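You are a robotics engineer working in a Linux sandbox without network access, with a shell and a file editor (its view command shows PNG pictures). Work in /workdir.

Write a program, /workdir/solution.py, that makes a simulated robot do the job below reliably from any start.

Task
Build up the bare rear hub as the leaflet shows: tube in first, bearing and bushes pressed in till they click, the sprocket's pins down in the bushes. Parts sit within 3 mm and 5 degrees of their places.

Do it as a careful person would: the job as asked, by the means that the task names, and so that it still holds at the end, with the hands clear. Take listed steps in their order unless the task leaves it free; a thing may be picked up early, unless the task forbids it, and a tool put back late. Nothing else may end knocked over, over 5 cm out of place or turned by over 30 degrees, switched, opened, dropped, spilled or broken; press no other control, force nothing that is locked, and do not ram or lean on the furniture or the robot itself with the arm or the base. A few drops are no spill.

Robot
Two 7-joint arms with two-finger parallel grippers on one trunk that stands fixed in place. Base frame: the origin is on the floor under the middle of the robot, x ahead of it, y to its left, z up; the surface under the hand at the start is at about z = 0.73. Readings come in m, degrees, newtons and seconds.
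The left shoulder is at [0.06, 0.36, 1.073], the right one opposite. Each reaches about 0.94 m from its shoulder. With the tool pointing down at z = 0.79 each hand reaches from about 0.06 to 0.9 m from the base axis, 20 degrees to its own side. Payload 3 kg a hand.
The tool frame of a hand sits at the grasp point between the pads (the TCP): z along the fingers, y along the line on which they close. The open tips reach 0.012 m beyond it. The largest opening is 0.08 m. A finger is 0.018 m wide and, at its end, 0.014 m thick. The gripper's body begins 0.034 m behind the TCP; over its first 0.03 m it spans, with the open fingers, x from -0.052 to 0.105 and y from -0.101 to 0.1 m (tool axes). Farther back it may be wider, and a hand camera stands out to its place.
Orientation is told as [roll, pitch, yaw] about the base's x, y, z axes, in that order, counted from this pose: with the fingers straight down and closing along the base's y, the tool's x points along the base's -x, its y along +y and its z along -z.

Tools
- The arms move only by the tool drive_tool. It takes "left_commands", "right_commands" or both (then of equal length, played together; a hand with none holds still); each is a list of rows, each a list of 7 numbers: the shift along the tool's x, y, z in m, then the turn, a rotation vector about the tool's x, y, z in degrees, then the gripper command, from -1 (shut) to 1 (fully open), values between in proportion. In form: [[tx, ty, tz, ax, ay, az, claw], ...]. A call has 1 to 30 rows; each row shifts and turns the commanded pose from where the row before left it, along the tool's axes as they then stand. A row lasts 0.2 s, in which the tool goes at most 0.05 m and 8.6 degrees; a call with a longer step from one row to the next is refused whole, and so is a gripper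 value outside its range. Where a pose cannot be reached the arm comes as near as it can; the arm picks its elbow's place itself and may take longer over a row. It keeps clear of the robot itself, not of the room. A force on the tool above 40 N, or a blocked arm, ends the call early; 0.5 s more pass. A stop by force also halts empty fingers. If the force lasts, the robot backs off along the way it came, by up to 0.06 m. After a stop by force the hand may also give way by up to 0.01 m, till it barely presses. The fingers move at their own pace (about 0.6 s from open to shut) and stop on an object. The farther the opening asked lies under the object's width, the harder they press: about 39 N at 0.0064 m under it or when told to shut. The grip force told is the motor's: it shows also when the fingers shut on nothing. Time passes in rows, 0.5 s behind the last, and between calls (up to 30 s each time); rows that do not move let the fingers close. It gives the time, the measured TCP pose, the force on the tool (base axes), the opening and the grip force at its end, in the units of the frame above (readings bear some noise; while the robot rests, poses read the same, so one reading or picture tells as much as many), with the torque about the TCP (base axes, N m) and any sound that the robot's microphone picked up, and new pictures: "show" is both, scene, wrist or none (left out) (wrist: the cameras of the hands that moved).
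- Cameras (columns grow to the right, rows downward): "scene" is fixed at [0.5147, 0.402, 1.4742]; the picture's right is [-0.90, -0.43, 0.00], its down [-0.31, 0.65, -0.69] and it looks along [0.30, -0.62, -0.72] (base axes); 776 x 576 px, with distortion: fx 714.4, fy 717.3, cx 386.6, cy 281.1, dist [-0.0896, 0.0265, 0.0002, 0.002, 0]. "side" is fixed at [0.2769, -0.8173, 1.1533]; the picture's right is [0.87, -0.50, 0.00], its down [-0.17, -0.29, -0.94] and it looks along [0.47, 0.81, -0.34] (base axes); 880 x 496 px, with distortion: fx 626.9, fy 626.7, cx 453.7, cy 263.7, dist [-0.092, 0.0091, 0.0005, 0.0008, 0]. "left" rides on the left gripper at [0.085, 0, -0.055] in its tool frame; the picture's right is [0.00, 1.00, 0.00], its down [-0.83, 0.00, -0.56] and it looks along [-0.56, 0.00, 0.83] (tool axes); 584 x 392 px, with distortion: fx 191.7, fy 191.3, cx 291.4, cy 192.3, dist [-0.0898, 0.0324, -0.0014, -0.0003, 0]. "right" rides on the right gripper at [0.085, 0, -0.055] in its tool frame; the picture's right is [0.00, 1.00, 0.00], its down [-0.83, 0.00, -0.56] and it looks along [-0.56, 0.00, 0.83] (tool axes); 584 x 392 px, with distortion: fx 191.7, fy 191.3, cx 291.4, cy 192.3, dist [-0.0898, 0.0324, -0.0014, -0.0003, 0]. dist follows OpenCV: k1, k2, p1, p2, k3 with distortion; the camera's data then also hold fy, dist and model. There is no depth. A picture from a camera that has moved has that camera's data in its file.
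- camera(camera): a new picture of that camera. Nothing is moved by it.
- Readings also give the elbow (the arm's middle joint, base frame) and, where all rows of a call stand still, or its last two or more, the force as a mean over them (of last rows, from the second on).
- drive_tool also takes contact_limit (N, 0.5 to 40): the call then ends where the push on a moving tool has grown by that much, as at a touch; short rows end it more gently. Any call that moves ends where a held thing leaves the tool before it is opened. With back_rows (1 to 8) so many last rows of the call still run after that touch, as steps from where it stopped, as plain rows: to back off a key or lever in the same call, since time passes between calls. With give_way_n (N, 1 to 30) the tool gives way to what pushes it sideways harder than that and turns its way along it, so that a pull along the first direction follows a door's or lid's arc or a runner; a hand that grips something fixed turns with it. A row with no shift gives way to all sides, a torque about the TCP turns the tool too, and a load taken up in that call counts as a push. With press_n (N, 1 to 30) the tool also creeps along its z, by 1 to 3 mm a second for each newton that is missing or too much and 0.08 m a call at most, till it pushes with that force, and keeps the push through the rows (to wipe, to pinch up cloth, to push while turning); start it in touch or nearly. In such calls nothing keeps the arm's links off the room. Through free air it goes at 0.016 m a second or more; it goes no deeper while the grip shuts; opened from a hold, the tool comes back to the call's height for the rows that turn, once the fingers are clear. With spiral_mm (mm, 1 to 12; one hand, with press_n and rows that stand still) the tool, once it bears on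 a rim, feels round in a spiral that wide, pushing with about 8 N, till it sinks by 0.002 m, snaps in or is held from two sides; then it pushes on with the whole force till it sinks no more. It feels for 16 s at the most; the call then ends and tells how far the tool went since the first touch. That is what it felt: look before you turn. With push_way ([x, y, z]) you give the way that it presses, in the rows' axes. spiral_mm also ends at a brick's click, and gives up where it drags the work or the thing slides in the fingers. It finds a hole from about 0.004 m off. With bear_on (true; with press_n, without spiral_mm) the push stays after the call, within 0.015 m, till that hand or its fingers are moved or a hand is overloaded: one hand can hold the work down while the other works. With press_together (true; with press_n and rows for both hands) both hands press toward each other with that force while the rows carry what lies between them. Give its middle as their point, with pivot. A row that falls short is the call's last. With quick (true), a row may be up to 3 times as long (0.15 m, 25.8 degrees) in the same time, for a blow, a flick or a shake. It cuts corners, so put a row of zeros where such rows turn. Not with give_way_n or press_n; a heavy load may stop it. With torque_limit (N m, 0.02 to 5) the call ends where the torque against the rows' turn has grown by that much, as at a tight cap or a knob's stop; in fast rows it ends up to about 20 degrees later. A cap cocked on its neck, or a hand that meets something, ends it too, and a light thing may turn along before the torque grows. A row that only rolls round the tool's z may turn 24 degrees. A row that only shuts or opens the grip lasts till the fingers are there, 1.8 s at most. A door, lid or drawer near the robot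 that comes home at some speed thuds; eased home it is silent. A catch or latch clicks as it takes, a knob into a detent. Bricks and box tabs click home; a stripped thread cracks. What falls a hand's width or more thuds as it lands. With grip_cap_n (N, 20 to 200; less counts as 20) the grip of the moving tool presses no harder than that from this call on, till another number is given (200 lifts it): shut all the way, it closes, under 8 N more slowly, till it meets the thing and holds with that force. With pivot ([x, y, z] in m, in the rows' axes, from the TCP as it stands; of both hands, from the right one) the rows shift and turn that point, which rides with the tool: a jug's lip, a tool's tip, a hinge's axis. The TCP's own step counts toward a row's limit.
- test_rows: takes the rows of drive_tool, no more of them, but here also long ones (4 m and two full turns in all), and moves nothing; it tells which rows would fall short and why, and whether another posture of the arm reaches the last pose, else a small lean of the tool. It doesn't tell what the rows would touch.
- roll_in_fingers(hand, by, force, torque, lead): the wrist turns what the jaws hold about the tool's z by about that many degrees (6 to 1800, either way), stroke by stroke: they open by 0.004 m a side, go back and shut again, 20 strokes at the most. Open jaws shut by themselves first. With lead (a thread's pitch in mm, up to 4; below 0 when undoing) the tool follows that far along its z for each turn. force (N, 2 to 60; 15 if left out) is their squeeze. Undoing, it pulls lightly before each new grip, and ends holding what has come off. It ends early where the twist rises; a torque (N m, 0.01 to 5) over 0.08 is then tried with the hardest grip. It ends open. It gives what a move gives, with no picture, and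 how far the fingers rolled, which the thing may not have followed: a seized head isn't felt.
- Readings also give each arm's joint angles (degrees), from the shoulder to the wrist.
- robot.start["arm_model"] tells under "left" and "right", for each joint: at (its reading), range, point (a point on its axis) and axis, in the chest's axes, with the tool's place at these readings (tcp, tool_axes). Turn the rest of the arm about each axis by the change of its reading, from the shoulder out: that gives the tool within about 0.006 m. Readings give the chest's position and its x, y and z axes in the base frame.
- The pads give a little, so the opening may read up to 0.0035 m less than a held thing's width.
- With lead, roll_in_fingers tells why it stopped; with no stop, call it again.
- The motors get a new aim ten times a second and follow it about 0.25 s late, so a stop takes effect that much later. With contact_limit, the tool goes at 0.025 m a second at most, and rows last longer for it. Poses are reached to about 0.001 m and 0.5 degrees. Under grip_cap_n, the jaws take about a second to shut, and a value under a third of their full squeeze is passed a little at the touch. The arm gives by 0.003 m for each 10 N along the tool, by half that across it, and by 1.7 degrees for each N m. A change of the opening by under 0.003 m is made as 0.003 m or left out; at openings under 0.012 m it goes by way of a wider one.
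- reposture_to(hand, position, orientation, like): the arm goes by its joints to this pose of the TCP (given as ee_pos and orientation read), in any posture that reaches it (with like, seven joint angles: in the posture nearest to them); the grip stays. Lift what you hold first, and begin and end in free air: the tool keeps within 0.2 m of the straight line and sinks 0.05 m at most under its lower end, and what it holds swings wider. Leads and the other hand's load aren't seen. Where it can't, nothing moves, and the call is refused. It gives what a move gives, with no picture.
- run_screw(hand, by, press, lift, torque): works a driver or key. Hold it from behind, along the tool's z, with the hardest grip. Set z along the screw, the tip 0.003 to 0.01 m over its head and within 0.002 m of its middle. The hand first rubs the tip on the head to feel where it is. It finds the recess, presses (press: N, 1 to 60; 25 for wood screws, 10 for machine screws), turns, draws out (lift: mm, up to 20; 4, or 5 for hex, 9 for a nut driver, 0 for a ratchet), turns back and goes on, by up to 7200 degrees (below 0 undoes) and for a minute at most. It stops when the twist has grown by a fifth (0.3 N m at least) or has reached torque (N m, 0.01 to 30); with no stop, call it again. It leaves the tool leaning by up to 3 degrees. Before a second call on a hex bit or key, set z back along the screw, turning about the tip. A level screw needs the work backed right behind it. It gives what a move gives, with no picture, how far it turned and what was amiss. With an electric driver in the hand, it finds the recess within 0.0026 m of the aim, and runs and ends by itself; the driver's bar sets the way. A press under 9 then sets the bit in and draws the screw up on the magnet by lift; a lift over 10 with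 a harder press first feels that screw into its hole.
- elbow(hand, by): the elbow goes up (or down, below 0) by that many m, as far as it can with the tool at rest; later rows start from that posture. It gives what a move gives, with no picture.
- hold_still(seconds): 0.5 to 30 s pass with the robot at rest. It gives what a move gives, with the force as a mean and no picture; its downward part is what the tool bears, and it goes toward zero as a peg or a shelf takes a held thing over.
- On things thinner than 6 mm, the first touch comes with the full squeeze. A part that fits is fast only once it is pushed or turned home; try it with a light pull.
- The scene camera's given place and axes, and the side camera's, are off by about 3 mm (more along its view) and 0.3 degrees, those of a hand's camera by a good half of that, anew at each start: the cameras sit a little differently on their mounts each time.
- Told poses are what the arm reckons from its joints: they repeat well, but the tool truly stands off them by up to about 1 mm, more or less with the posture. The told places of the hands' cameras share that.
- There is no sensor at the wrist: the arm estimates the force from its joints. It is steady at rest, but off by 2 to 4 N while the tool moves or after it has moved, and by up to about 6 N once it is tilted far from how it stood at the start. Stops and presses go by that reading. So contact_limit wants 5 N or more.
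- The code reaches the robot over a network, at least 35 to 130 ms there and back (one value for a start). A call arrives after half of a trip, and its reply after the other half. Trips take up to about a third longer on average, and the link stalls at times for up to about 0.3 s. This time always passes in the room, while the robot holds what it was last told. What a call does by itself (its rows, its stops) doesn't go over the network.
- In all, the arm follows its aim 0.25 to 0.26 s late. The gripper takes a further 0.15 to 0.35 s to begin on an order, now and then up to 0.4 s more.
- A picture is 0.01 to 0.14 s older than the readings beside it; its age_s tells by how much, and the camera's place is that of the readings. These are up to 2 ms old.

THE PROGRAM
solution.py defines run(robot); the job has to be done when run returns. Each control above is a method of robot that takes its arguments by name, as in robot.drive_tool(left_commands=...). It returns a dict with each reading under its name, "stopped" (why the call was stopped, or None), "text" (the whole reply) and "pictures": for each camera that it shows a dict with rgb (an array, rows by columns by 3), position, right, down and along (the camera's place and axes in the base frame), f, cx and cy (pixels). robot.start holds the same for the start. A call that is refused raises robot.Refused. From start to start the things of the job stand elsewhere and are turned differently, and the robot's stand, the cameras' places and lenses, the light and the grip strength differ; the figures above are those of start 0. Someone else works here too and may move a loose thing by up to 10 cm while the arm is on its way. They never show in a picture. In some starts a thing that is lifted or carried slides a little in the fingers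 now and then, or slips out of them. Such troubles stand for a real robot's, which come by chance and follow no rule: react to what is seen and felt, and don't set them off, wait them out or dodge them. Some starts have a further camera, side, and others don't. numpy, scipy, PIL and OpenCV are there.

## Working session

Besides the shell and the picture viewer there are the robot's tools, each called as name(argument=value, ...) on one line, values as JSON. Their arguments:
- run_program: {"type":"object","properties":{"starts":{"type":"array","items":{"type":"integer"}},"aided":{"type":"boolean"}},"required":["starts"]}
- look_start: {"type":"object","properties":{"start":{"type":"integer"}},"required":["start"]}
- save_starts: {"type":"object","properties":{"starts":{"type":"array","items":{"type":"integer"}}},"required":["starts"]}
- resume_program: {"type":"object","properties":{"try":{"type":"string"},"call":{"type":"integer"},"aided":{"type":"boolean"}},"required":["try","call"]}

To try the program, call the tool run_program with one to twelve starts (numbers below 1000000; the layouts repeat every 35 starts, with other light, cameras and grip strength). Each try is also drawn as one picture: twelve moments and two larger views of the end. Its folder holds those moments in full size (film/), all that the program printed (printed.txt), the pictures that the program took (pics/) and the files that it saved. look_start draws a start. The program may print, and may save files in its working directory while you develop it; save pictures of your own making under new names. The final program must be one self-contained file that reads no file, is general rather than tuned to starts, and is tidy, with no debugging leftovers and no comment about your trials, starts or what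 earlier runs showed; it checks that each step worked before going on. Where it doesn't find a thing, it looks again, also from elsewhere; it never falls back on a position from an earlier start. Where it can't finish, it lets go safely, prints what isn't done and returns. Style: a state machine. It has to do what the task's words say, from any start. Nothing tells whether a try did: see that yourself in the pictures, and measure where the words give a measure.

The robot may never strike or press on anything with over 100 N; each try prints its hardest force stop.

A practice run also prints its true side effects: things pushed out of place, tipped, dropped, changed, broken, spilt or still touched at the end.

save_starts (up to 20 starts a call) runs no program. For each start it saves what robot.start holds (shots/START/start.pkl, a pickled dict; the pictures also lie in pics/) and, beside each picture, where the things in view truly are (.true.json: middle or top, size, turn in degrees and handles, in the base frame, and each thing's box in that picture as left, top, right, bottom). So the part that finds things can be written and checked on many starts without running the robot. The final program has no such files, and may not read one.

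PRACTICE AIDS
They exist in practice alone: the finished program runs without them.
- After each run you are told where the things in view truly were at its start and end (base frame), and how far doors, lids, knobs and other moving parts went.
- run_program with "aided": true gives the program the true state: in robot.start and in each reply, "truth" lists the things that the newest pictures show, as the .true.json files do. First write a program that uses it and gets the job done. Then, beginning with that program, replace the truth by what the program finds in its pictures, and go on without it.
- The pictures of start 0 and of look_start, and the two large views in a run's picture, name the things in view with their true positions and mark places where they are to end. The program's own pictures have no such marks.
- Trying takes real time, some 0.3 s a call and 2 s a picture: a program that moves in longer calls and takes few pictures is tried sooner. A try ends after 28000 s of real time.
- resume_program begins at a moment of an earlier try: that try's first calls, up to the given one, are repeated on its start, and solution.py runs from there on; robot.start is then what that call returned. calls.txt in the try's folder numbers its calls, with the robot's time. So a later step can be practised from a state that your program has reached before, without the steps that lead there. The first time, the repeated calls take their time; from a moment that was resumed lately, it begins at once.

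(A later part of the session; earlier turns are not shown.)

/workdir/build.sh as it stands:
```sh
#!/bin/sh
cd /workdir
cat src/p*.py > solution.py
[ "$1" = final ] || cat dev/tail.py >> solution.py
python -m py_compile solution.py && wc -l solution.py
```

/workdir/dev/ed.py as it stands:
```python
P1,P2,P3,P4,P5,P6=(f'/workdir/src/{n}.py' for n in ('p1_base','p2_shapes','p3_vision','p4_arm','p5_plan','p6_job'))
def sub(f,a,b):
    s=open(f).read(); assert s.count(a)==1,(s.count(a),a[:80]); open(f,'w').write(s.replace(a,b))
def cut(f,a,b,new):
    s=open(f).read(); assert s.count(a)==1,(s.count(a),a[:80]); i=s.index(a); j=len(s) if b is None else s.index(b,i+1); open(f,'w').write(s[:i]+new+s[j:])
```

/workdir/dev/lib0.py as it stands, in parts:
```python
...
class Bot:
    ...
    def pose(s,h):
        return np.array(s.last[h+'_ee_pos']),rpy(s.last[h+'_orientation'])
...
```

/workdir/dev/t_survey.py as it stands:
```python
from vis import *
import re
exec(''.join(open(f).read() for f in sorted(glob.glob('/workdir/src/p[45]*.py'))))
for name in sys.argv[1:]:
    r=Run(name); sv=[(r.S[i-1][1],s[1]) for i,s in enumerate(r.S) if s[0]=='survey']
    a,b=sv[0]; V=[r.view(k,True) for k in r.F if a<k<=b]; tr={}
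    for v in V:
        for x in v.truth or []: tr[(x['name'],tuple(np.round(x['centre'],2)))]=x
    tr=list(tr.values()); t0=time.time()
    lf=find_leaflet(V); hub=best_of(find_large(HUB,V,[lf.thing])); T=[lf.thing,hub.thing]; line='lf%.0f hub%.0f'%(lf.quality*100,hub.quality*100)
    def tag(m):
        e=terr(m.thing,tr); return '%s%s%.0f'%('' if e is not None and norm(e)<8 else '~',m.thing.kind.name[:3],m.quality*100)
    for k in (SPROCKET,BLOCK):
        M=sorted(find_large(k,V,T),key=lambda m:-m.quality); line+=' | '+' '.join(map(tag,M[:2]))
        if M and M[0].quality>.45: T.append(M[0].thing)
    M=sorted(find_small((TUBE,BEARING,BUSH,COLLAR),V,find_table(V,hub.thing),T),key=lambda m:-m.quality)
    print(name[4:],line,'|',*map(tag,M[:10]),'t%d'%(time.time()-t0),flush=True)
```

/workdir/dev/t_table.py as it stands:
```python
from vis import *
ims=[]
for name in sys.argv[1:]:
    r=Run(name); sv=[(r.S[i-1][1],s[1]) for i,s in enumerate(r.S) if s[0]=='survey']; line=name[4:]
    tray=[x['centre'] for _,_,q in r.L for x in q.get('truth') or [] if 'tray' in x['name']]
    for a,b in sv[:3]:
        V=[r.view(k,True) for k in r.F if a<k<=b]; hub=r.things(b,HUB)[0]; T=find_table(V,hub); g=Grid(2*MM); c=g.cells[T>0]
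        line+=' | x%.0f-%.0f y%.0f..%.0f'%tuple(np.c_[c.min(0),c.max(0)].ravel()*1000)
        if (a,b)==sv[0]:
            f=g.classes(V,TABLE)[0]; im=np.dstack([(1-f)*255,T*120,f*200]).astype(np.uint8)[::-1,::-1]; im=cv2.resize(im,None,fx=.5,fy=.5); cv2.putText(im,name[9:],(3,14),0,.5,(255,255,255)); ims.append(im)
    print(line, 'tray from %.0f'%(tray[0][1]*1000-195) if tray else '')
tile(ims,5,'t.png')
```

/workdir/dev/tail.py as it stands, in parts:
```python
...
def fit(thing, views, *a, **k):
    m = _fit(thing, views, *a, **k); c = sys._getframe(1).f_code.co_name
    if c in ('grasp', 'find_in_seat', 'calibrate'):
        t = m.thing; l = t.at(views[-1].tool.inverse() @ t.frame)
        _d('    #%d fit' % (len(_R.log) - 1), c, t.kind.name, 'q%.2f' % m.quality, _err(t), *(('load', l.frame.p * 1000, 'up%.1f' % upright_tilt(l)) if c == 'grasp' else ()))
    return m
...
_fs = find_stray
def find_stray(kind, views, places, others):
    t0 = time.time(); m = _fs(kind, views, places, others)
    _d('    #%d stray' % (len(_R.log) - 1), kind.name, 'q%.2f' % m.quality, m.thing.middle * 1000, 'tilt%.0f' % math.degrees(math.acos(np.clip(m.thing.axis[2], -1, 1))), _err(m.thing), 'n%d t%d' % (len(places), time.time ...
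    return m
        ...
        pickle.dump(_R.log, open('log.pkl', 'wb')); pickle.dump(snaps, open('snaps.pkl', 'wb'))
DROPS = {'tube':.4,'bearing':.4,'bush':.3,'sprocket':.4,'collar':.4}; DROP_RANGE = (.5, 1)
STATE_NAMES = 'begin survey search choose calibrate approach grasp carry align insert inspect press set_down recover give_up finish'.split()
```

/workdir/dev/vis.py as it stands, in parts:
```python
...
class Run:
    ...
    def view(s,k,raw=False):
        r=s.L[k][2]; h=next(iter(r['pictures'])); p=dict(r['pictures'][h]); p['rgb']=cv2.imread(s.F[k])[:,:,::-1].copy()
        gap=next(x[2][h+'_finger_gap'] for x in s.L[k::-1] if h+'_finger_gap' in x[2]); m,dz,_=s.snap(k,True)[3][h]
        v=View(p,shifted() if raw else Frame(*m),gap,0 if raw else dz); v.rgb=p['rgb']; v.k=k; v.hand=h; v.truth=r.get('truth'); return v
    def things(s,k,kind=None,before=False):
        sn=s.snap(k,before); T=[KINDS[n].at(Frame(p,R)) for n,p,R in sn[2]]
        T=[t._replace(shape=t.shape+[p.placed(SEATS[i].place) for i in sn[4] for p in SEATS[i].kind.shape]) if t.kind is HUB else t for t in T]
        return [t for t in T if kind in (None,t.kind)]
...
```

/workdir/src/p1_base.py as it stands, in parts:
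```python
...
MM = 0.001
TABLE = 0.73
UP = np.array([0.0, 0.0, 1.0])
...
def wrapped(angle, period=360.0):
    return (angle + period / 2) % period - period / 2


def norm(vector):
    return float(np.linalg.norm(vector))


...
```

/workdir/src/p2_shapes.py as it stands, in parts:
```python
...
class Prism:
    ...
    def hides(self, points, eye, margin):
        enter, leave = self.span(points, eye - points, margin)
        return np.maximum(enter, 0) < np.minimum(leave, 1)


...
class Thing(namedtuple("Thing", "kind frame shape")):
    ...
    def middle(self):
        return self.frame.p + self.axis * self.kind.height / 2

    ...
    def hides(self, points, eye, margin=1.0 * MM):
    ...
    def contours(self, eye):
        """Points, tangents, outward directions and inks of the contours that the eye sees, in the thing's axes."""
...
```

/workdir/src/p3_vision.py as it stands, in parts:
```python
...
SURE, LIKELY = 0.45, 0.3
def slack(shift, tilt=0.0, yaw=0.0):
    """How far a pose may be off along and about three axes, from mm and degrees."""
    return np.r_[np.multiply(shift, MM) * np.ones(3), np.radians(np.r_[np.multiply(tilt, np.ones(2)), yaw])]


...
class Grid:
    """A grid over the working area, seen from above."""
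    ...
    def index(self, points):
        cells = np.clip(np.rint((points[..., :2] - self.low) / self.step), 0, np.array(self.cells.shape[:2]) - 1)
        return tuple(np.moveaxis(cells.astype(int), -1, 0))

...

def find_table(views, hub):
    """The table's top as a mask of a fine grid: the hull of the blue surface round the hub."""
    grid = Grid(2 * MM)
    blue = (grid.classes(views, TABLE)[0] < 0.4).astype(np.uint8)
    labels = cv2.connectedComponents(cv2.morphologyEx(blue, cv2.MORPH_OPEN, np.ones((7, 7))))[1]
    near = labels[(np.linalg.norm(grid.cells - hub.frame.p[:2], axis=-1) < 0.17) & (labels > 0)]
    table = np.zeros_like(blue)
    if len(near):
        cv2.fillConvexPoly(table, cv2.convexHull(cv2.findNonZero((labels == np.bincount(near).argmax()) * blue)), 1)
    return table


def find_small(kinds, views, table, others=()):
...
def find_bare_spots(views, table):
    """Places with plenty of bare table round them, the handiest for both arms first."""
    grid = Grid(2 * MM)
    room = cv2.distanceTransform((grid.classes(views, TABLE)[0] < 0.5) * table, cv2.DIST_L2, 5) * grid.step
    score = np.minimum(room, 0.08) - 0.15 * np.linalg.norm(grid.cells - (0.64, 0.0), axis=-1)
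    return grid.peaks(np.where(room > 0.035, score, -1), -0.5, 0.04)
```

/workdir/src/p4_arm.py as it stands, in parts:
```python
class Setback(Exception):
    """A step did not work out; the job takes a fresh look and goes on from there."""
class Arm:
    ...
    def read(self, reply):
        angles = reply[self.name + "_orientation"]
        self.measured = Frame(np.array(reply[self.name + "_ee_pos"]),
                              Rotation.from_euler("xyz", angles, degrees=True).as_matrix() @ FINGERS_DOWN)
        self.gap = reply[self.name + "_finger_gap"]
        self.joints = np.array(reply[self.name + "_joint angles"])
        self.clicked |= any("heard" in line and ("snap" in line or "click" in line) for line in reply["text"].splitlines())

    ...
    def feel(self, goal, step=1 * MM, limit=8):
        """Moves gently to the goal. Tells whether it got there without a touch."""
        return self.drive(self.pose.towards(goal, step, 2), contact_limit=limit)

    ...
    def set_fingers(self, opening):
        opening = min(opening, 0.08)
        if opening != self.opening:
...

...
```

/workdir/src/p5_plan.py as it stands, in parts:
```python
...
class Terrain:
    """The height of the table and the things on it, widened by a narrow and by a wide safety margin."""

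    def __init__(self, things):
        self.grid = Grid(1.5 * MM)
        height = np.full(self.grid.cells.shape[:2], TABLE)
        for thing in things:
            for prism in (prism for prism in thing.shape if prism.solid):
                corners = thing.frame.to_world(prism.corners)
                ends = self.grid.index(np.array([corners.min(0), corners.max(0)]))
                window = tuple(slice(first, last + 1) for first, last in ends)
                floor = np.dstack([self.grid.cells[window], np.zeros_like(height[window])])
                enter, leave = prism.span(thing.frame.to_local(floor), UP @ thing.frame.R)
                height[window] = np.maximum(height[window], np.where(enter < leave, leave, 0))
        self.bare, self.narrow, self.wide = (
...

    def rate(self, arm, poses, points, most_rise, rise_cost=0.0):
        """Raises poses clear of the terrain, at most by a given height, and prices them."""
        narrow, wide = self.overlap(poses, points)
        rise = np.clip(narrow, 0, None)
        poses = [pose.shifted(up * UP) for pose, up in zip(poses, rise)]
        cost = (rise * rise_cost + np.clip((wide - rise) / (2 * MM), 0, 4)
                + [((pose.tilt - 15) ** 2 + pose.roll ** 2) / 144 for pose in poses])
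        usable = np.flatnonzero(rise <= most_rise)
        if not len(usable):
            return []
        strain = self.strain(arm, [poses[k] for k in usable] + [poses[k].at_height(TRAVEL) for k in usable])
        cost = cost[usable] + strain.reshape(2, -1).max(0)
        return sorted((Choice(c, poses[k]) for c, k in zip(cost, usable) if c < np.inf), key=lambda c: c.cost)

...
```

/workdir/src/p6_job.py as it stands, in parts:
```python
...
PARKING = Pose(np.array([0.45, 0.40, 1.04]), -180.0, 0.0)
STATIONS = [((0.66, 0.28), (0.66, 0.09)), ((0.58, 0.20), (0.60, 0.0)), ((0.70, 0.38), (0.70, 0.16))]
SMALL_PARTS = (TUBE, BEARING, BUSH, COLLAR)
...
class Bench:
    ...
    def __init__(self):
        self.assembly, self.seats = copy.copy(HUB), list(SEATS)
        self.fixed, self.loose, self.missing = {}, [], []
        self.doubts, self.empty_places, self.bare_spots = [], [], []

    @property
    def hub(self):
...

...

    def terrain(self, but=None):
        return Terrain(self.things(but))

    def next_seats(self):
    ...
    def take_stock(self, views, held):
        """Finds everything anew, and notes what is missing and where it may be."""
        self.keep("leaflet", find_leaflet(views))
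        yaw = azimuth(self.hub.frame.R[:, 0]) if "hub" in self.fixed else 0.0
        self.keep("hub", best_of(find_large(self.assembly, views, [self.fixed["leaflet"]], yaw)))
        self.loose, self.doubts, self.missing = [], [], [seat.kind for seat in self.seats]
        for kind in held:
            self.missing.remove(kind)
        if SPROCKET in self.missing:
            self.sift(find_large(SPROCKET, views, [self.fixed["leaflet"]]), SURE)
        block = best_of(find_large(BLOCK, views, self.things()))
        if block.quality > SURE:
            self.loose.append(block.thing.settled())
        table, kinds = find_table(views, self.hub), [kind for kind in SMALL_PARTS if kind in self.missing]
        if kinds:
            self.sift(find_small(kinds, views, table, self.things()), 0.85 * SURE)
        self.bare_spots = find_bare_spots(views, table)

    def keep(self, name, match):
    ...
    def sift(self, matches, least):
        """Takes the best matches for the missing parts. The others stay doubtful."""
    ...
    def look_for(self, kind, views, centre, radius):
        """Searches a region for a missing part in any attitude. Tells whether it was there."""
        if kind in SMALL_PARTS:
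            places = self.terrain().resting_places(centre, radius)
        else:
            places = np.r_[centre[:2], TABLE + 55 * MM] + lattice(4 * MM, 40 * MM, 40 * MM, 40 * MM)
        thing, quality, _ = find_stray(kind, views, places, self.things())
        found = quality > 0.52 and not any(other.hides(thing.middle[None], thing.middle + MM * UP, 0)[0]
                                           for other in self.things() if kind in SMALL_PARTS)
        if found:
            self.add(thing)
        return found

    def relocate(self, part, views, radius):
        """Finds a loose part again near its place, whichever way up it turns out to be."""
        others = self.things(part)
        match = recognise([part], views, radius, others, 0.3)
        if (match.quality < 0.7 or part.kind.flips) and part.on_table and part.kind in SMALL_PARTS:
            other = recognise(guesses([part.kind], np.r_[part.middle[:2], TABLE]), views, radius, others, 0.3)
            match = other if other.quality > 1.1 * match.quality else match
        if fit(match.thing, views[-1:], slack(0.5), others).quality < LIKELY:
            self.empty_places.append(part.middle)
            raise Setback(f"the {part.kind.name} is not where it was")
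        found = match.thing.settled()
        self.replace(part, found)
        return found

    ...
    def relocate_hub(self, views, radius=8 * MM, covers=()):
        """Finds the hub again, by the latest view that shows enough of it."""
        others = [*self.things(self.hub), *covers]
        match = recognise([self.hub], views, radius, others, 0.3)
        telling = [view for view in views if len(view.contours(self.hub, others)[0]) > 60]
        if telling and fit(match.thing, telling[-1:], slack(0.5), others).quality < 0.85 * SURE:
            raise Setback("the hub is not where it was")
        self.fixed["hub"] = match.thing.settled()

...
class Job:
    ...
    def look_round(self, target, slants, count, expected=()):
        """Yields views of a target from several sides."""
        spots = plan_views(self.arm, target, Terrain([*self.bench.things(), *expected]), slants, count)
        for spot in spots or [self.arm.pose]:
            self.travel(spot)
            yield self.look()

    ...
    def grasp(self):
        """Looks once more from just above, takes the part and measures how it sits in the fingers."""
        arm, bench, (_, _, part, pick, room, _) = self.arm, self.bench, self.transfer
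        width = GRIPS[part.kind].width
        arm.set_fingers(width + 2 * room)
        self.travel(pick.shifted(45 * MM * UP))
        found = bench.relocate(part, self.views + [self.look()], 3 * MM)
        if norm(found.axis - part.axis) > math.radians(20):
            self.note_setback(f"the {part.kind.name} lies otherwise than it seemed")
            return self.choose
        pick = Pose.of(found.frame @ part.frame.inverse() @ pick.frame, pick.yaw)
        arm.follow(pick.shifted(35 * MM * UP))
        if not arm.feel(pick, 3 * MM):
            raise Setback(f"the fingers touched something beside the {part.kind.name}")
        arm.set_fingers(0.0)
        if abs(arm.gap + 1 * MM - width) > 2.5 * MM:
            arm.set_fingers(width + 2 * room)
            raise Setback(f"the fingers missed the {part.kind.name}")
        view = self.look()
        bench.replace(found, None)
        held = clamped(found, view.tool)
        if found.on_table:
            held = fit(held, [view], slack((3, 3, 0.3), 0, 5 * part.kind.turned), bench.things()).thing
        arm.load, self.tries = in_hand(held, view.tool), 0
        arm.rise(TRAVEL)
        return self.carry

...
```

View /workdir/dev/t.png

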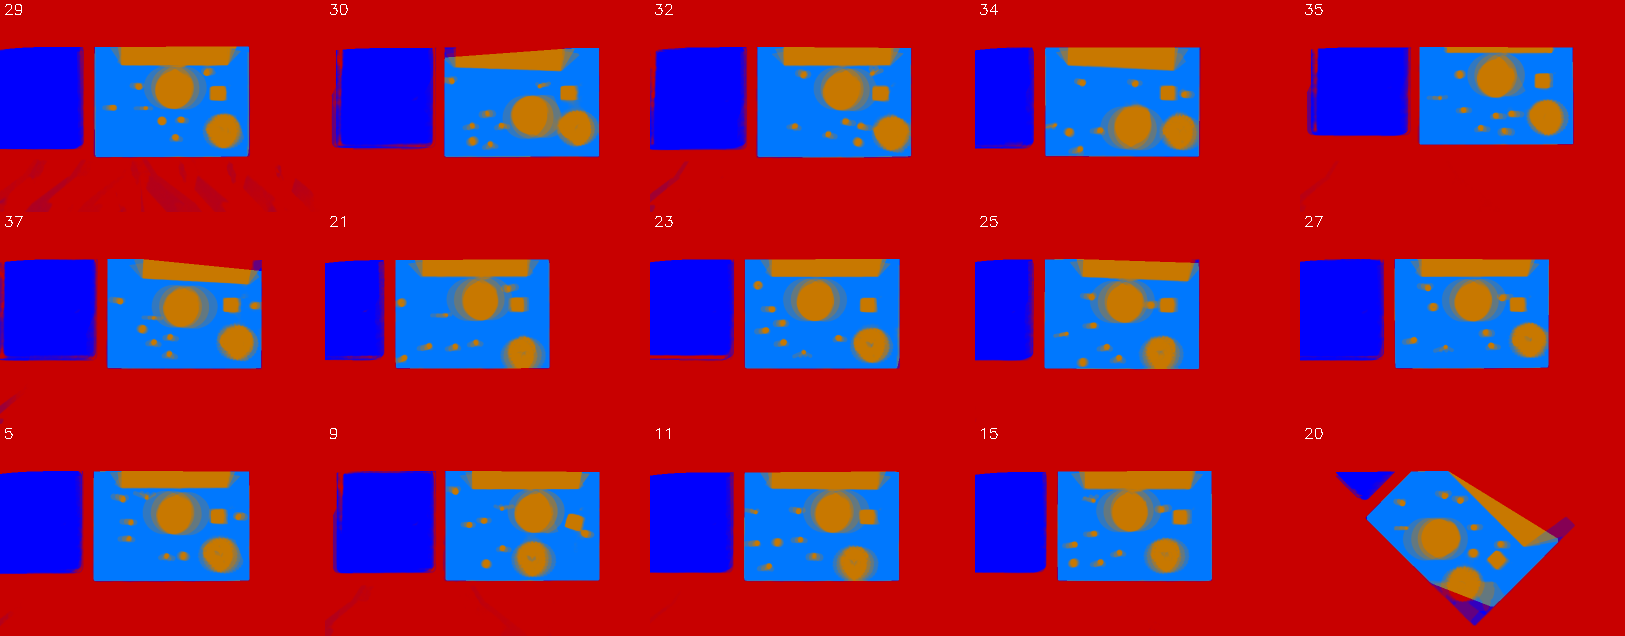

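```bash
cd /workdir && cat > dev/e7.py <<'EOF'
from ed import *
# table mask with the footprints of the large things
sub(P3, '''def find_table(views, hub):
    """The table's top as a mask of a fine grid: the hull of the blue surface round the hub."""
''', '''def find_table(views, hub, others):
    """The table's top as a mask of a fine grid: the hull of the blue surface round the hub, and of what is on it."""
''')
sub(P3, '''    table = np.zeros_like(blue)
    if len(near):
        cv2.fillConvexPoly(table, cv2.convexHull(cv2.findNonZero((labels == np.bincount(near).argmax()) * blue)), 1)
    return table
''', '''    table = blue * (labels == np.bincount(near, minlength=1).argmax())
    for thing in (hub, *others):
        table[grid.index(thing.corners)] = 1
    return cv2.fillConvexPoly(table, cv2.convexHull(cv2.findNonZero(table)), 1)
''')
sub(P5, '''    """The height of the table and the things on it, widened by a narrow and by a wide safety margin."""

    def __init__(self, things):
        self.grid = Grid(1.5 * MM)
        height = np.full(self.grid.cells.shape[:2], TABLE)
''', '''    """The height of the table, its things and the unknown beside it, widened by a narrow and a wide safety margin."""

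    def __init__(self, things, table, mishaps):
        self.grid, self.mishaps = Grid(1.5 * MM), mishaps
        known = cv2.resize(cv2.dilate(table, np.ones((19, 19))), self.grid.cells.shape[1::-1])
        height = np.where(known, TABLE, TABLE + 32 * MM)
''')
sub(P5, '''    def rate(self, arm, poses, points, most_rise, rise_cost=0.0):
''', '''    def ill_repute(self, pose):
        """The price of a pose like those at which a grasp went wrong."""
        count = sum(norm(pose.p - other.p) < 20 * MM and abs(wrapped(pose.yaw - other.yaw)) < 40
                    and abs(pose.tilt - other.tilt) < 12 for other in self.mishaps)
        return 20 * count if count < 2 else np.inf

    def rate(self, arm, poses, points, most_rise, rise_cost=0.0):
''')
sub(P5, "+ [((pose.tilt - 15) ** 2 + pose.roll ** 2) / 144 for pose in poses])", "+ [((pose.tilt - 15) ** 2 + pose.roll ** 2) / 144 + self.ill_repute(pose) for pose in poses])")
sub(P6, "((0.58, 0.20), (0.60, 0.0))", "((0.68, 0.22), (0.60, 0.0))")
sub(P6, '''        self.doubts, self.empty_places, self.bare_spots = [], [], []
''', '''        self.doubts, self.empty_places, self.bare_spots, self.mishaps = [], [], [], []
        self.table = np.zeros(Grid(2 * MM).cells.shape[:2], np.uint8)
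''')
sub(P6, '''    def terrain(self, but=None):
        return Terrain(self.things(but))
''', '''    def terrain(self, but=None, expected=()):
        return Terrain([*self.things(but), *expected], self.table, self.mishaps)
''')
sub(P6, '''        table, kinds = find_table(views, self.hub), [kind for kind in SMALL_PARTS if kind in self.missing]
        if kinds:
            self.sift(find_small(kinds, views, table, self.things()), 0.85 * SURE)
        self.bare_spots = find_bare_spots(views, table)
''', '''        self.table |= find_table(views, self.hub, self.loose)
        kinds = [kind for kind in SMALL_PARTS if kind in self.missing]
        if kinds:
            matches = find_small(kinds, views, self.table, self.things())
            self.sift([match for match in matches if not self.occupied(match.thing.middle, 5 * MM)], 0.85 * SURE)
        self.bare_spots = find_bare_spots(views, self.table)

    def occupied(self, point, margin):
        return any(thing.hides(point[None], point + 0.1 * MM * UP, margin)[0] for thing in self.things())
''')
sub(P6, '''        found = quality > 0.52 and not any(other.hides(thing.middle[None], thing.middle + MM * UP, 0)[0]
                                           for other in self.things() if kind in SMALL_PARTS)
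''', '''        found = quality > 0.52 and not (kind in SMALL_PARTS and self.occupied(thing.middle, 0.0))
''')
sub(P6, "Terrain([*self.bench.things(), *expected])", "self.bench.terrain(expected=expected)")
sub(P6, '''        if fit(match.thing, views[-1:], slack(0.5), others).quality < LIKELY:
''', '''        if latest_quality(match.thing, views, others, 20) < LIKELY:
''')
sub(P6, '''        """Finds the hub again, by the latest view that shows enough of it."""
''', '')
sub(P6, '''        telling = [view for view in views if len(view.contours(self.hub, others)[0]) > 60]
        if telling and fit(match.thing, telling[-1:], slack(0.5), others).quality < 0.85 * SURE:
''', '''        if latest_quality(match.thing, views, others, 60) < 0.85 * SURE:
''')
sub(P3, '''def find_stray(''', '''def latest_quality(thing, views, others, least):
    """How well a thing fits the latest view that shows a given number of its contour points, if any does."""
    telling = [view for view in views if len(view.contours(thing, others)[0]) > least]
    return fit(thing, telling[-1:], slack(0.5), others).quality if telling else 1.0


def find_stray(''')
sub(P6, '''        if not arm.feel(pick, 3 * MM):
            raise Setback(f"the fingers touched something beside the {part.kind.name}")
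        arm.set_fingers(0.0)
        if abs(arm.gap + 1 * MM - width) > 2.5 * MM:
            arm.set_fingers(width + 2 * room)
            raise Setback(f"the fingers missed the {part.kind.name}")
''', '''        if arm.feel(pick, 3 * MM):
            arm.set_fingers(0.0)
        if abs(arm.gap + 1 * MM - width) > 2.5 * MM:
            bench.mishaps.append(pick)
            arm.set_fingers(width + 2 * room)
            raise Setback(f"the fingers did not get hold of the {part.kind.name}")
''')
EOF
cd dev && python e7.py && cd .. && ./build.sh && cd dev && sed -i 's/find_table(V,hub.thing)/find_table(V,hub.thing,T[2:])/' t_survey.py && sed -i 's/find_table(V,hub)/find_table(V,hub,[])/' t_table.py && cat > t_tell.py <<'EOF'
from vis import *
import re
for name in sys.argv[1:]:
    r=Run(name); txt=open(r.d+'/diag.txt').read(); out=[]
    for k,kind,p in sorted({(int(a),b,c) for a,b,c in re.findall(r'#(\d+) relocate (\w+) q\S+ \[([^\]]*)\]',txt)}):
        p=np.array(p.split(),float)/1000; T=r.things(k)+r.things(k,before=True); t=min((x for x in T if x.kind.name==kind),key=lambda x:norm(x.middle-p),default=None)
        if t is None: continue
        v=r.view(k); others=[x for x in r.things(k) if norm(x.middle-t.middle)>.01]; n=len(v.contours(t,others)[0])
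        out.append('%d%s:%d/%.0f'%(k,kind[:2],n,100*fit(t,[v],slack(.5),others).quality))
    print(name,*out)
EOF
python t_tell.py 014_start35 014_start29 014_start37
```

```text
1667 solution.py
014_start35 26tu:40/53 29tu:74/81 52tu:74/66 55tu:74/64 80be:96/90 83be:96/80 107be:96/91 110be:96/76 131be:96/90 134be:48/77 166bu:86/89 169bu:86/89 203bu:86/90 206bu:86/89 238bu:64/83 241bu:86/89 272bu:64/69 274bu:86/72 306bu:64/83 309bu:86/89 341sp:140/86 344sp:140/90 401sp:140/88 404sp:140/90 426co:44/84 429co:56/77 454co:44/83 457co:0/0 470co:44/83 473co:0/0 486co:44/83 489co:0/0 502co:44/83 505co:0/0 519co:44/83 522co:0/0 535co:44/83 538co:0/0 551co:44/83 554co:0/0 568co:44/84 571co:0/0
014_start29 24tu:40/49 27tu:74/74 49be:96/91 52be:96/87 83be:96/89 86be:67/85 129bu:64/84 132bu:86/89 160bu:64/77 163bu:75/85 198bu:64/74 201bu:86/89 233bu:64/75 236bu:86/86 269bu:64/77 272bu:86/0 285bu:64/82 288bu:86/88 320sp:140/85 323sp:140/90 340sp:140/86 343sp:140/91 367co:44/76 370co:56/75 390co:62/6 390co:62/6 405co:44/34 405co:44/34 408co:64/5 408co:64/5 440co:53/75 443co:0/0 466co:53/68 469co:0/0 501co:52/77 504co:0/0 526co:52/77 529co:0/0
014_start37 24tu:40/65 27tu:74/77 58tu:40/40 61tu:74/80 80tu:74/69 80tu:74/69 83tu:74/68 118tu:40/58 121tu:74/85 143be:96/89 146be:96/78 178bu:64/86 181bu:86/87 213bu:64/86 216bu:86/87 249bu:64/86 252bu:86/90 271bu:64/85 274bu:86/0 287bu:64/85 290bu:86/88 312bu:64/84 315bu:86/89 348bu:86/81 351bu:86/72 367bu:86/81 370bu:86/68 388bu:86/82 391bu:86/67 407bu:86/80 410bu:86/72 427bu:86/81 430bu:86/68 445bu:86/80 448bu:86/71 463bu:86/80 466bu:86/73 482bu:86/80 485bu:86/69 500bu:86/80 503bu:86/74
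```

```bash
cd /workdir && sed -i "s/DROP_RANGE = (.5, 1)/DROP_RANGE = (.3, 1)/" dev/tail.py && ./build.sh && cat dev/dry.py | head -30; python dev/dry.py 011_start20 2>&1 | tail -15
```

```text
1667 solution.py
# replays the recorded survey through the Bench and plans the first transfer
from vis import *
exec(''.join(open(f).read() for f in sorted(glob.glob('/workdir/src/p[4-6]*.py'))))
r=Run(sys.argv[1]); a,b=[(r.S[i-1][1],s[1]) for i,s in enumerate(r.S) if s[0]=='survey'][0]; V=[r.view(k,True) for k in r.F if a<k<=b]
B=Bench(); t0=time.time(); B.take_stock(V,[]); print([(t.kind.name,(t.middle*1000).round()) for t in B.things()],B.missing,time.time()-t0)
rob=types.SimpleNamespace(start=r.L[0][2]); arms=[Arm(rob,h) for h in HANDS]
for k in (TUBE,BEARING,BUSH,SPROCKET,COLLAR):
    t0=time.time(); t=B.plan_transfer(arms,[p for p in B.loose if p.kind is k],[s for s in SEATS if s.kind is k]); print(k.name,t and (round(t.cost,1),t.arm.name,t.pick[1:],t.room,t.seat is not None),round(time.time()-t0))
print([(p.p,p.yaw,p.tilt) for p in plan_views(arms[1],B.hub.middle,B.terrain(),(10,25),3)])
t0=time.time(); B.missing=[BUSH]; print(B.look_for(BUSH,V,*B.hiding_places(BUSH)[0]),time.time()-t0)
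r=Run('011_start5')
for k in (192,195,201,218):
    v=r.view(k); t=r.load(190,'right'); t0=time.time(); m=find_in_fingers(t.at(v.tool@t.frame),v,r.things(k,HUB)); print(k,round(m.quality,2),terr(m.thing,v.truth),m.thing.axis,[x['tilt'] for x in v.truth if 'bush' in x['name']],round(time.time()-t0,1))
[('leaflet', array([807., -97., 863.])), ('hub', array([694.,  92., 774.])), ('sprocket', array([519.,  -2., 749.])), ('block', array([ 607., -138.,  737.])), ('bearing', array([634., -44., 735.])), ('bush', array([842.,   9., 744.])), ('bush', array([860.,  71., 744.])), ('collar', array([ 669., -151.,  742.])), ('tube', array([732., 227., 751.])), ('bush', array([831., 239., 744.])), ('bush', array([735., -47., 744.]))] [] 11.081140995025635
tube (np.float64(12.6), 'left', (np.float64(-150.0), np.float64(15.000000000000009), np.float64(0.0)), 0.012, True) 2
bearing (np.float64(3.5), 'left', (np.float64(-165.0), np.float64(15.000000000000009), np.float64(1.2722218725854067e-14)), 0.012, True) 2
bush (np.float64(5.7), 'left', (np.float64(-180.0), np.float64(15.000000000000009), np.float64(0.0)), 0.012, True) 6
sprocket (np.float64(6.5), 'left', (np.float64(-129.57811067849718), np.float64(15.000000000000002), np.float64(0.0)), 0.012, True) 2
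collar (np.float64(2.1), 'left', (np.float64(-210.0), np.float64(15.000000000000009), np.float64(0.0)), 0.012, True) 2
[(array([0.7, 0.1, 0.9]), -59.9, 15), (array([0.7, 0.1, 0.9]), 30.1, 15), (array([0.7, 0.1, 0.9]), 120.1, 15)]
False 82.32668614387512
192 0.78 [-0.3  0.3 -1. ] [0. 0. 1.] [0, 0, 1, 0] 0.1
195 0.69 [-0.3 -0.1 -0.9] [0.1 0.1 1. ] [0, 0, 6, 0] 0.1
201 0.73 [ 0.2  0.2 -0.8] [0.7 0.4 0.6] [0, 0, 51, 0] 0.1
218 0.75 [-0.1  0.8 -0.8] [ 0.9 -0.   0.4] [0, 0, 64, 0] 0.1
```

run_program(starts=[38,39,41,42,44,45,55,64], aided=true)

```text
start 38: the program ran to its end; ended at 836 s after 419 calls; force stops 0; side effects: none; picture: runs/015_start38/film.png
truly, at the start (base frame, m): bare rear hub middle [0.773, 0.041, 0.774], turned -106.0 degrees; black bearing spacer tube middle [0.575, 0.146, 0.751], turned -36.0 degrees; rear sprocket middle [0.641, -0.26, 0.749], turned -65.0 degrees; axle collar middle [0.765, -0.29, 0.742], turned 59.0 degrees; sealed wheel bearing middle [0.825, 0.216, 0.735], turned 157.0 degrees; rubber cush bush middle [0.676, -0.086, 0.744], turned -92.0 degrees; rubber cush bush middle [0.561, 0.006, 0.744], turned -164.0 degrees; rubber cush bush middle [0.621, 0.127, 0.744], turned 85.0 degrees; rubber cush bush middle [0.667, 0.217, 0.744], turned -26.0 degrees; collar block middle [0.775, -0.22, 0.737], turned -90.0 degrees
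truly, at the end (base frame, m): bare rear hub middle [0.772, 0.041, 0.774], turned -106.0 degrees; black bearing spacer tube middle [0.772, 0.041, 0.79], turned -156.0 degrees; rear sprocket middle [0.772, 0.041, 0.801], turned -15.0 degrees; axle collar middle [0.772, 0.041, 0.825], turned -174.0 degrees; sealed wheel bearing middle [0.772, 0.041, 0.816], turned -119.0 degrees; rubber cush bush middle [0.791, 0.006, 0.784], turned -106.0 degrees; rubber cush bush middle [0.807, 0.061, 0.784], turned -135.0 degrees; rubber cush bush middle [0.737, 0.022, 0.784], turned 85.0 degrees; rubber cush bush middle [0.752, 0.076, 0.784], turned 95.0 degrees; blue plastic tray middle [0.76, 0.495, 0.745], turned -90.0 degrees
Setback: test drop.
Setback: test drop.
Setback: the sprocket slipped out of the fingers.
Setback: test drop.
Setback: the collar slipped out of the fingers.
The hub is built up.

start 39: the program ran to its end; ended at 2504 s after 702 calls; force stops 0; side effects: rh bearing on the floor; picture: runs/015_start39/film.png
truly, at the start (base frame, m): bare rear hub middle [0.778, -0.174, 0.774], turned -90.0 degrees; black bearing spacer tube middle [0.568, 0.021, 0.751], turned -146.0 degrees; rear sprocket middle [0.634, -0.356, 0.749], turned -4.0 degrees; axle collar middle [0.619, -0.104, 0.742], turned -66.0 degrees; sealed wheel bearing middle [0.72, -0.025, 0.735], turned 44.0 degrees; rubber cush bush middle [0.623, 0.121, 0.744], turned 22.0 degrees; rubber cush bush middle [0.81, 0.023, 0.744], turned -37.0 degrees; rubber cush bush middle [0.668, -0.208, 0.744], turned 30.0 degrees; rubber cush bush middle [0.618, -0.166, 0.744], turned -5.0 degrees; collar block middle [0.775, -0.32, 0.737], turned -90.0 degrees; blue plastic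 tray middle [0.76, 0.395, 0.745], turned -90.0 degrees
truly, at the end (base frame, m): bare rear hub middle [0.778, -0.174, 0.774], turned -90.0 degrees; black bearing spacer tube middle [0.778, -0.175, 0.79], turned -114.0 degrees; rear sprocket middle [0.634, -0.356, 0.749], turned -4.0 degrees; axle collar middle [0.619, -0.104, 0.742], turned -66.0 degrees; sealed wheel bearing middle [0.251, -0.081, 0.016], turned 173.0 degrees; rubber cush bush middle [0.623, 0.121, 0.744], turned 22.0 degrees; rubber cush bush middle [0.81, 0.023, 0.744], turned -37.0 degrees; rubber cush bush middle [0.668, -0.208, 0.744], turned 30.0 degrees; rubber cush bush middle [0.618, -0.166, 0.744], turned -5.0 degrees; collar block middle [0.775, -0.32, 0.737], turned -90.0 degrees; blue plastic tray middle [0.76, 0.395, 0.745], turned -90.0 degrees
Setback: test drop.
Setback: the bearing is not in sight.
Setback: the bearing is not in sight.
Setback: the bearing is not in sight.
Setback: the bearing is not in sight.
Setback: the bearing is not in sight.
Setback: the bearing is not in sight.
Setback: the bearing is not in sight.
CRASH ne 716, in drive
    reply = self.robot.drive_tool(**{self.name + "_commands": rows}, **options)
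  File "solution.py", line 1566, in g
    if time.time() - s.t0 > 3600: raise RuntimeError('dev time cap')
                                  ^^^^^^^^^^^^^^^^^^^^^^^^^^^^^^^^^^
RuntimeError: dev time cap

start 41: the program ran to its end; ended at 748 s after 390 calls; force stops 0; side effects: none; picture: runs/015_start41/film.png
truly, at the start (base frame, m): bare rear hub middle [0.747, 0.013, 0.774], turned 2.0 degrees; black bearing spacer tube middle [0.816, -0.103, 0.751], turned 148.0 degrees; rear sprocket middle [0.631, -0.176, 0.749], turned 29.0 degrees; axle collar middle [0.769, -0.11, 0.742], turned 75.0 degrees; sealed wheel bearing middle [0.804, 0.133, 0.735], turned -173.0 degrees; rubber cush bush middle [0.636, 0.228, 0.744], turned -16.0 degrees; rubber cush bush middle [0.679, 0.127, 0.744], turned 125.0 degrees; rubber cush bush middle [0.577, 0.134, 0.744], turned -107.0 degrees; rubber cush bush middle [0.542, 0.183, 0.744], turned -157.0 degrees; collar block middle [0.775, -0.22, 0.737], turned -90.0 degrees
truly, at the end (base frame, m): bare rear hub middle [0.746, 0.013, 0.774], turned 2.0 degrees; black bearing spacer tube middle [0.745, 0.013, 0.79], turned 152.0 degrees; rear sprocket middle [0.746, 0.013, 0.801], turned 2.0 degrees; axle collar middle [0.746, 0.013, 0.825], turned -15.0 degrees; sealed wheel bearing middle [0.746, 0.013, 0.816], turned 159.0 degrees; rubber cush bush middle [0.775, -0.014, 0.784], turned 156.0 degrees; rubber cush bush middle [0.774, 0.042, 0.784], turned -178.0 degrees; rubber cush bush middle [0.717, 0.041, 0.784], turned -167.0 degrees; rubber cush bush middle [0.719, -0.016, 0.784], turned 53.0 degrees; blue plastic tray middle [0.76, 0.495, 0.745], turned -90.0 degrees
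Setback: the tube has shifted in the fingers.
Setback: the tube has shifted in the fingers.
Setback: the tube did not go in.
Setback: test drop.
Setback: test drop.
Setback: test drop.
The hub is built up.

start 42: the program ran to its end; ended at 912 s after 429 calls; force stops 0; side effects: none; picture: runs/015_start42/film.png
truly, at the start (base frame, m): bare rear hub middle [0.776, 0.018, 0.774], turned -95.0 degrees; black bearing spacer tube middle [0.875, 0.269, 0.751], turned 79.0 degrees; rear sprocket middle [0.618, -0.229, 0.749], turned 133.0 degrees; axle collar middle [0.842, -0.258, 0.742], turned 88.0 degrees; sealed wheel bearing middle [0.665, 0.176, 0.735], turned 76.0 degrees; rubber cush bush middle [0.563, 0.204, 0.744], turned -32.0 degrees; rubber cush bush middle [0.65, 0.053, 0.744], turned -138.0 degrees; rubber cush bush middle [0.633, -0.054, 0.744], turned 130.0 degrees; rubber cush bush middle [0.742, 0.213, 0.744], turned 127.0 degrees; collar block middle [0.775, -0.17, 0.737], turned -90.0 degrees
truly, at the end (base frame, m): bare rear hub middle [0.776, 0.02, 0.774], turned -95.0 degrees; black bearing spacer tube middle [0.776, 0.019, 0.79], turned 63.0 degrees; rear sprocket middle [0.776, 0.019, 0.801], turned 175.0 degrees; axle collar middle [0.776, 0.02, 0.825], turned 118.0 degrees; sealed wheel bearing middle [0.776, 0.02, 0.816], turned 17.0 degrees; rubber cush bush middle [0.802, -0.011, 0.784], turned -165.0 degrees; rubber cush bush middle [0.806, 0.046, 0.784], turned 31.0 degrees; rubber cush bush middle [0.75, 0.05, 0.784], turned -81.0 degrees; rubber cush bush middle [0.745, -0.006, 0.784], turned 157.0 degrees
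Setback: test drop.
Setback: the bush has to be taken differently.
Setback: the bush has to be taken differently.
Setback: the bush slipped out of the fingers.
Setback: the bush has to be taken differently.
The hub is built up.

start 44: the program ran to its end; ended at 802 s after 295 calls; force stops 0; side effects: none; picture: runs/015_start44/film.png
truly, at the start (base frame, m): bare rear hub middle [0.789, -0.18, 0.774], turned -83.0 degrees; black bearing spacer tube middle [0.809, -0.057, 0.751], turned 97.0 degrees; rear sprocket middle [0.613, -0.169, 0.749], turned 83.0 degrees; axle collar middle [0.711, -0.381, 0.742], turned 152.0 degrees; sealed wheel bearing middle [0.592, 0.005, 0.735], turned -59.0 degrees; rubber cush bush middle [0.76, 0.014, 0.744], turned -51.0 degrees; rubber cush bush middle [0.744, 0.073, 0.744], turned 7.0 degrees; rubber cush bush middle [0.652, -0.059, 0.744], turned -172.0 degrees; rubber cush bush middle [0.877, 0.128, 0.744], turned 158.0 degrees
truly, at the end (base frame, m): bare rear hub middle [0.793, -0.169, 0.774], turned -83.0 degrees; black bearing spacer tube middle [0.793, -0.168, 0.79], turned 79.0 degrees; rear sprocket middle [0.613, -0.169, 0.749], turned 83.0 degrees; axle collar middle [0.711, -0.381, 0.742], turned 152.0 degrees; sealed wheel bearing middle [0.696, -0.007, 0.735], turned 34.0 degrees; rubber cush bush middle [0.76, 0.014, 0.744], turned -51.0 degrees; rubber cush bush middle [0.744, 0.073, 0.744], turned 7.0 degrees; rubber cush bush middle [0.652, -0.059, 0.744], turned -172.0 degrees; rubber cush bush middle [0.877, 0.128, 0.744], turned 158.0 degrees; collar block middle [0.755, -0.341, 0.737], turned -107.0 degrees; blue plastic tray middle [0.76, 0.395, 0.745], turned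 -90.0 degrees
Setback: the tube slipped out of the fingers.
Setback: test drop.
Setback: the bearing did not go in.
Setback: the bearing did not go in.
Setback: the bearing has to be taken differently.
Setback: the bearing did not go in.
Setback: the hub is not where it was.
Setback: the bearing did not go in.
Setback: the bearing has to be taken differently.
Setback: the bearing did not go in.
Not done: bearing, bush, bush, bush, bush, sprocket, collar.

start 45: the program ran to its end; ended at 830 s after 217 calls; force stops 0; side effects: none; picture: runs/015_start45/film.png
truly, at the start (base frame, m): bare rear hub middle [0.791, -0.084, 0.774], turned -87.0 degrees; black bearing spacer tube middle [0.638, 0.178, 0.751], turned -178.0 degrees; rear sprocket middle [0.632, -0.27, 0.749], turned -154.0 degrees; axle collar middle [0.664, -0.05, 0.742], turned -94.0 degrees; sealed wheel bearing middle [0.836, 0.146, 0.735], turned -48.0 degrees; rubber cush bush middle [0.781, 0.209, 0.744], turned -111.0 degrees; rubber cush bush middle [0.678, 0.012, 0.744], turned 121.0 degrees; rubber cush bush middle [0.796, 0.073, 0.744], turned 171.0 degrees; rubber cush bush middle [0.71, 0.081, 0.744], turned 5.0 degrees; collar block middle [0.775, -0.22, 0.737], turned -90.0 degrees
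truly, at the end (base frame, m): bare rear hub middle [0.791, -0.084, 0.774], turned -87.0 degrees; black bearing spacer tube middle [0.702, 0.047, 0.739], turned -114.0 degrees; rear sprocket middle [0.632, -0.27, 0.749], turned -154.0 degrees; axle collar middle [0.664, -0.05, 0.742], turned -94.0 degrees; sealed wheel bearing middle [0.836, 0.146, 0.735], turned -48.0 degrees; rubber cush bush middle [0.781, 0.209, 0.744], turned -111.0 degrees; rubber cush bush middle [0.678, 0.012, 0.744], turned 122.0 degrees; rubber cush bush middle [0.796, 0.073, 0.744], turned 171.0 degrees; rubber cush bush middle [0.71, 0.081, 0.744], turned 5.0 degrees; blue plastic tray middle [0.76, 0.495, 0.745], turned -90.0 degrees
Setback: test drop.
Setback: the tube is out of reach.
Setback: the tube is out of reach.
Setback: the tube is out of reach.
Setback: the tube is out of reach.
Setback: the tube is out of reach.
Setback: the tube is out of reach.
Setback: the tube is out of reach.
Setback: the tube is out of reach.
Not done: tube, bearing, bush, bush, bush, bush, sprocket, collar.

start 55: the program ran to its end; ended at 1084 s after 505 calls; force stops 0; side effects: none; picture: runs/015_start55/film.png
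truly, at the start (base frame, m): bare rear hub middle [0.691, 0.091, 0.774], turned 31.0 degrees; black bearing spacer tube middle [0.729, 0.226, 0.751], turned -131.0 degrees; rear sprocket middle [0.517, -0.002, 0.749], turned -130.0 degrees; axle collar middle [0.667, -0.151, 0.742], turned -45.0 degrees; sealed wheel bearing middle [0.631, -0.045, 0.735], turned -135.0 degrees; rubber cush bush middle [0.733, -0.047, 0.744], turned 11.0 degrees; rubber cush bush middle [0.828, 0.238, 0.744], turned -123.0 degrees; rubber cush bush middle [0.858, 0.07, 0.744], turned 52.0 degrees; rubber cush bush middle [0.839, 0.008, 0.744], turned 120.0 degrees; collar block middle [0.605, -0.138, 0.737], turned -135.0 degrees; rear hub leaflet middle [0.872, -0.165, 0.863], turned -135.0 degrees
truly, at the end (base frame, m): bare rear hub middle [0.691, 0.091, 0.774], turned 31.0 degrees; black bearing spacer tube middle [0.691, 0.091, 0.79], turned 180.0 degrees; rear sprocket middle [0.691, 0.091, 0.801], turned -59.0 degrees; axle collar middle [0.691, 0.091, 0.825], turned -33.0 degrees; sealed wheel bearing middle [0.691, 0.091, 0.816], turned 158.0 degrees; rubber cush bush middle [0.73, 0.081, 0.784], turned 26.0 degrees; rubber cush bush middle [0.681, 0.052, 0.784], turned -99.0 degrees; rubber cush bush middle [0.652, 0.101, 0.784], turned -104.0 degrees; rubber cush bush middle [0.701, 0.13, 0.784], turned -134.0 degrees; collar block middle [0.605, -0.138, 0.737], turned -135.0 degrees
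Setback: the bearing slipped out of the fingers.
Setback: the bearing slipped out of the fingers.
Setback: test drop.
Setback: test drop.
Setback: the bush slipped out of the fingers.
Setback: the sprocket slipped out of the fingers.
Setback: test drop.
Setback: test drop.
The hub is built up.

start 64: the program ran to its end; ended at 728 s after 393 calls; force stops 0; side effects: none; picture: runs/015_start64/film.png
truly, at the start (base frame, m): bare rear hub middle [0.789, -0.046, 0.774], turned -87.0 degrees; black bearing spacer tube middle [0.717, 0.066, 0.751], turned -79.0 degrees; rear sprocket middle [0.63, -0.232, 0.749], turned 108.0 degrees; axle collar middle [0.856, -0.176, 0.742], turned -166.0 degrees; sealed wheel bearing middle [0.666, 0.001, 0.735], turned -94.0 degrees; rubber cush bush middle [0.67, -0.075, 0.744], turned -102.0 degrees; rubber cush bush middle [0.718, 0.195, 0.744], turned -5.0 degrees; rubber cush bush middle [0.601, -0.053, 0.744], turned -106.0 degrees; rubber cush bush middle [0.801, 0.093, 0.744], turned 179.0 degrees; blue plastic tray middle [0.76, 0.495, 0.745], turned -90.0 degrees; collar block middle [0.775, -0.22, 0.737], turned -90.0 degrees
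truly, at the end (base frame, m): bare rear hub middle [0.787, -0.046, 0.774], turned -87.0 degrees; black bearing spacer tube middle [0.788, -0.046, 0.79], turned -165.0 degrees; rear sprocket middle [0.787, -0.046, 0.801], turned -177.0 degrees; axle collar middle [0.787, -0.046, 0.825], turned -145.0 degrees; sealed wheel bearing middle [0.787, -0.046, 0.816], turned -93.0 degrees; rubber cush bush middle [0.814, -0.016, 0.784], turned -42.0 degrees; rubber cush bush middle [0.817, -0.073, 0.784], turned -92.0 degrees; rubber cush bush middle [0.761, -0.076, 0.784], turned 104.0 degrees; rubber cush bush middle [0.757, -0.019, 0.784], turned 164.0 degrees; blue plastic tray middle [0.76, 0.495, 0.745], turned -90.0 degrees
Setback: test drop.
Setback: the tube has to be taken differently.
Setback: test drop.
Setback: test drop.
The hub is built up.
```

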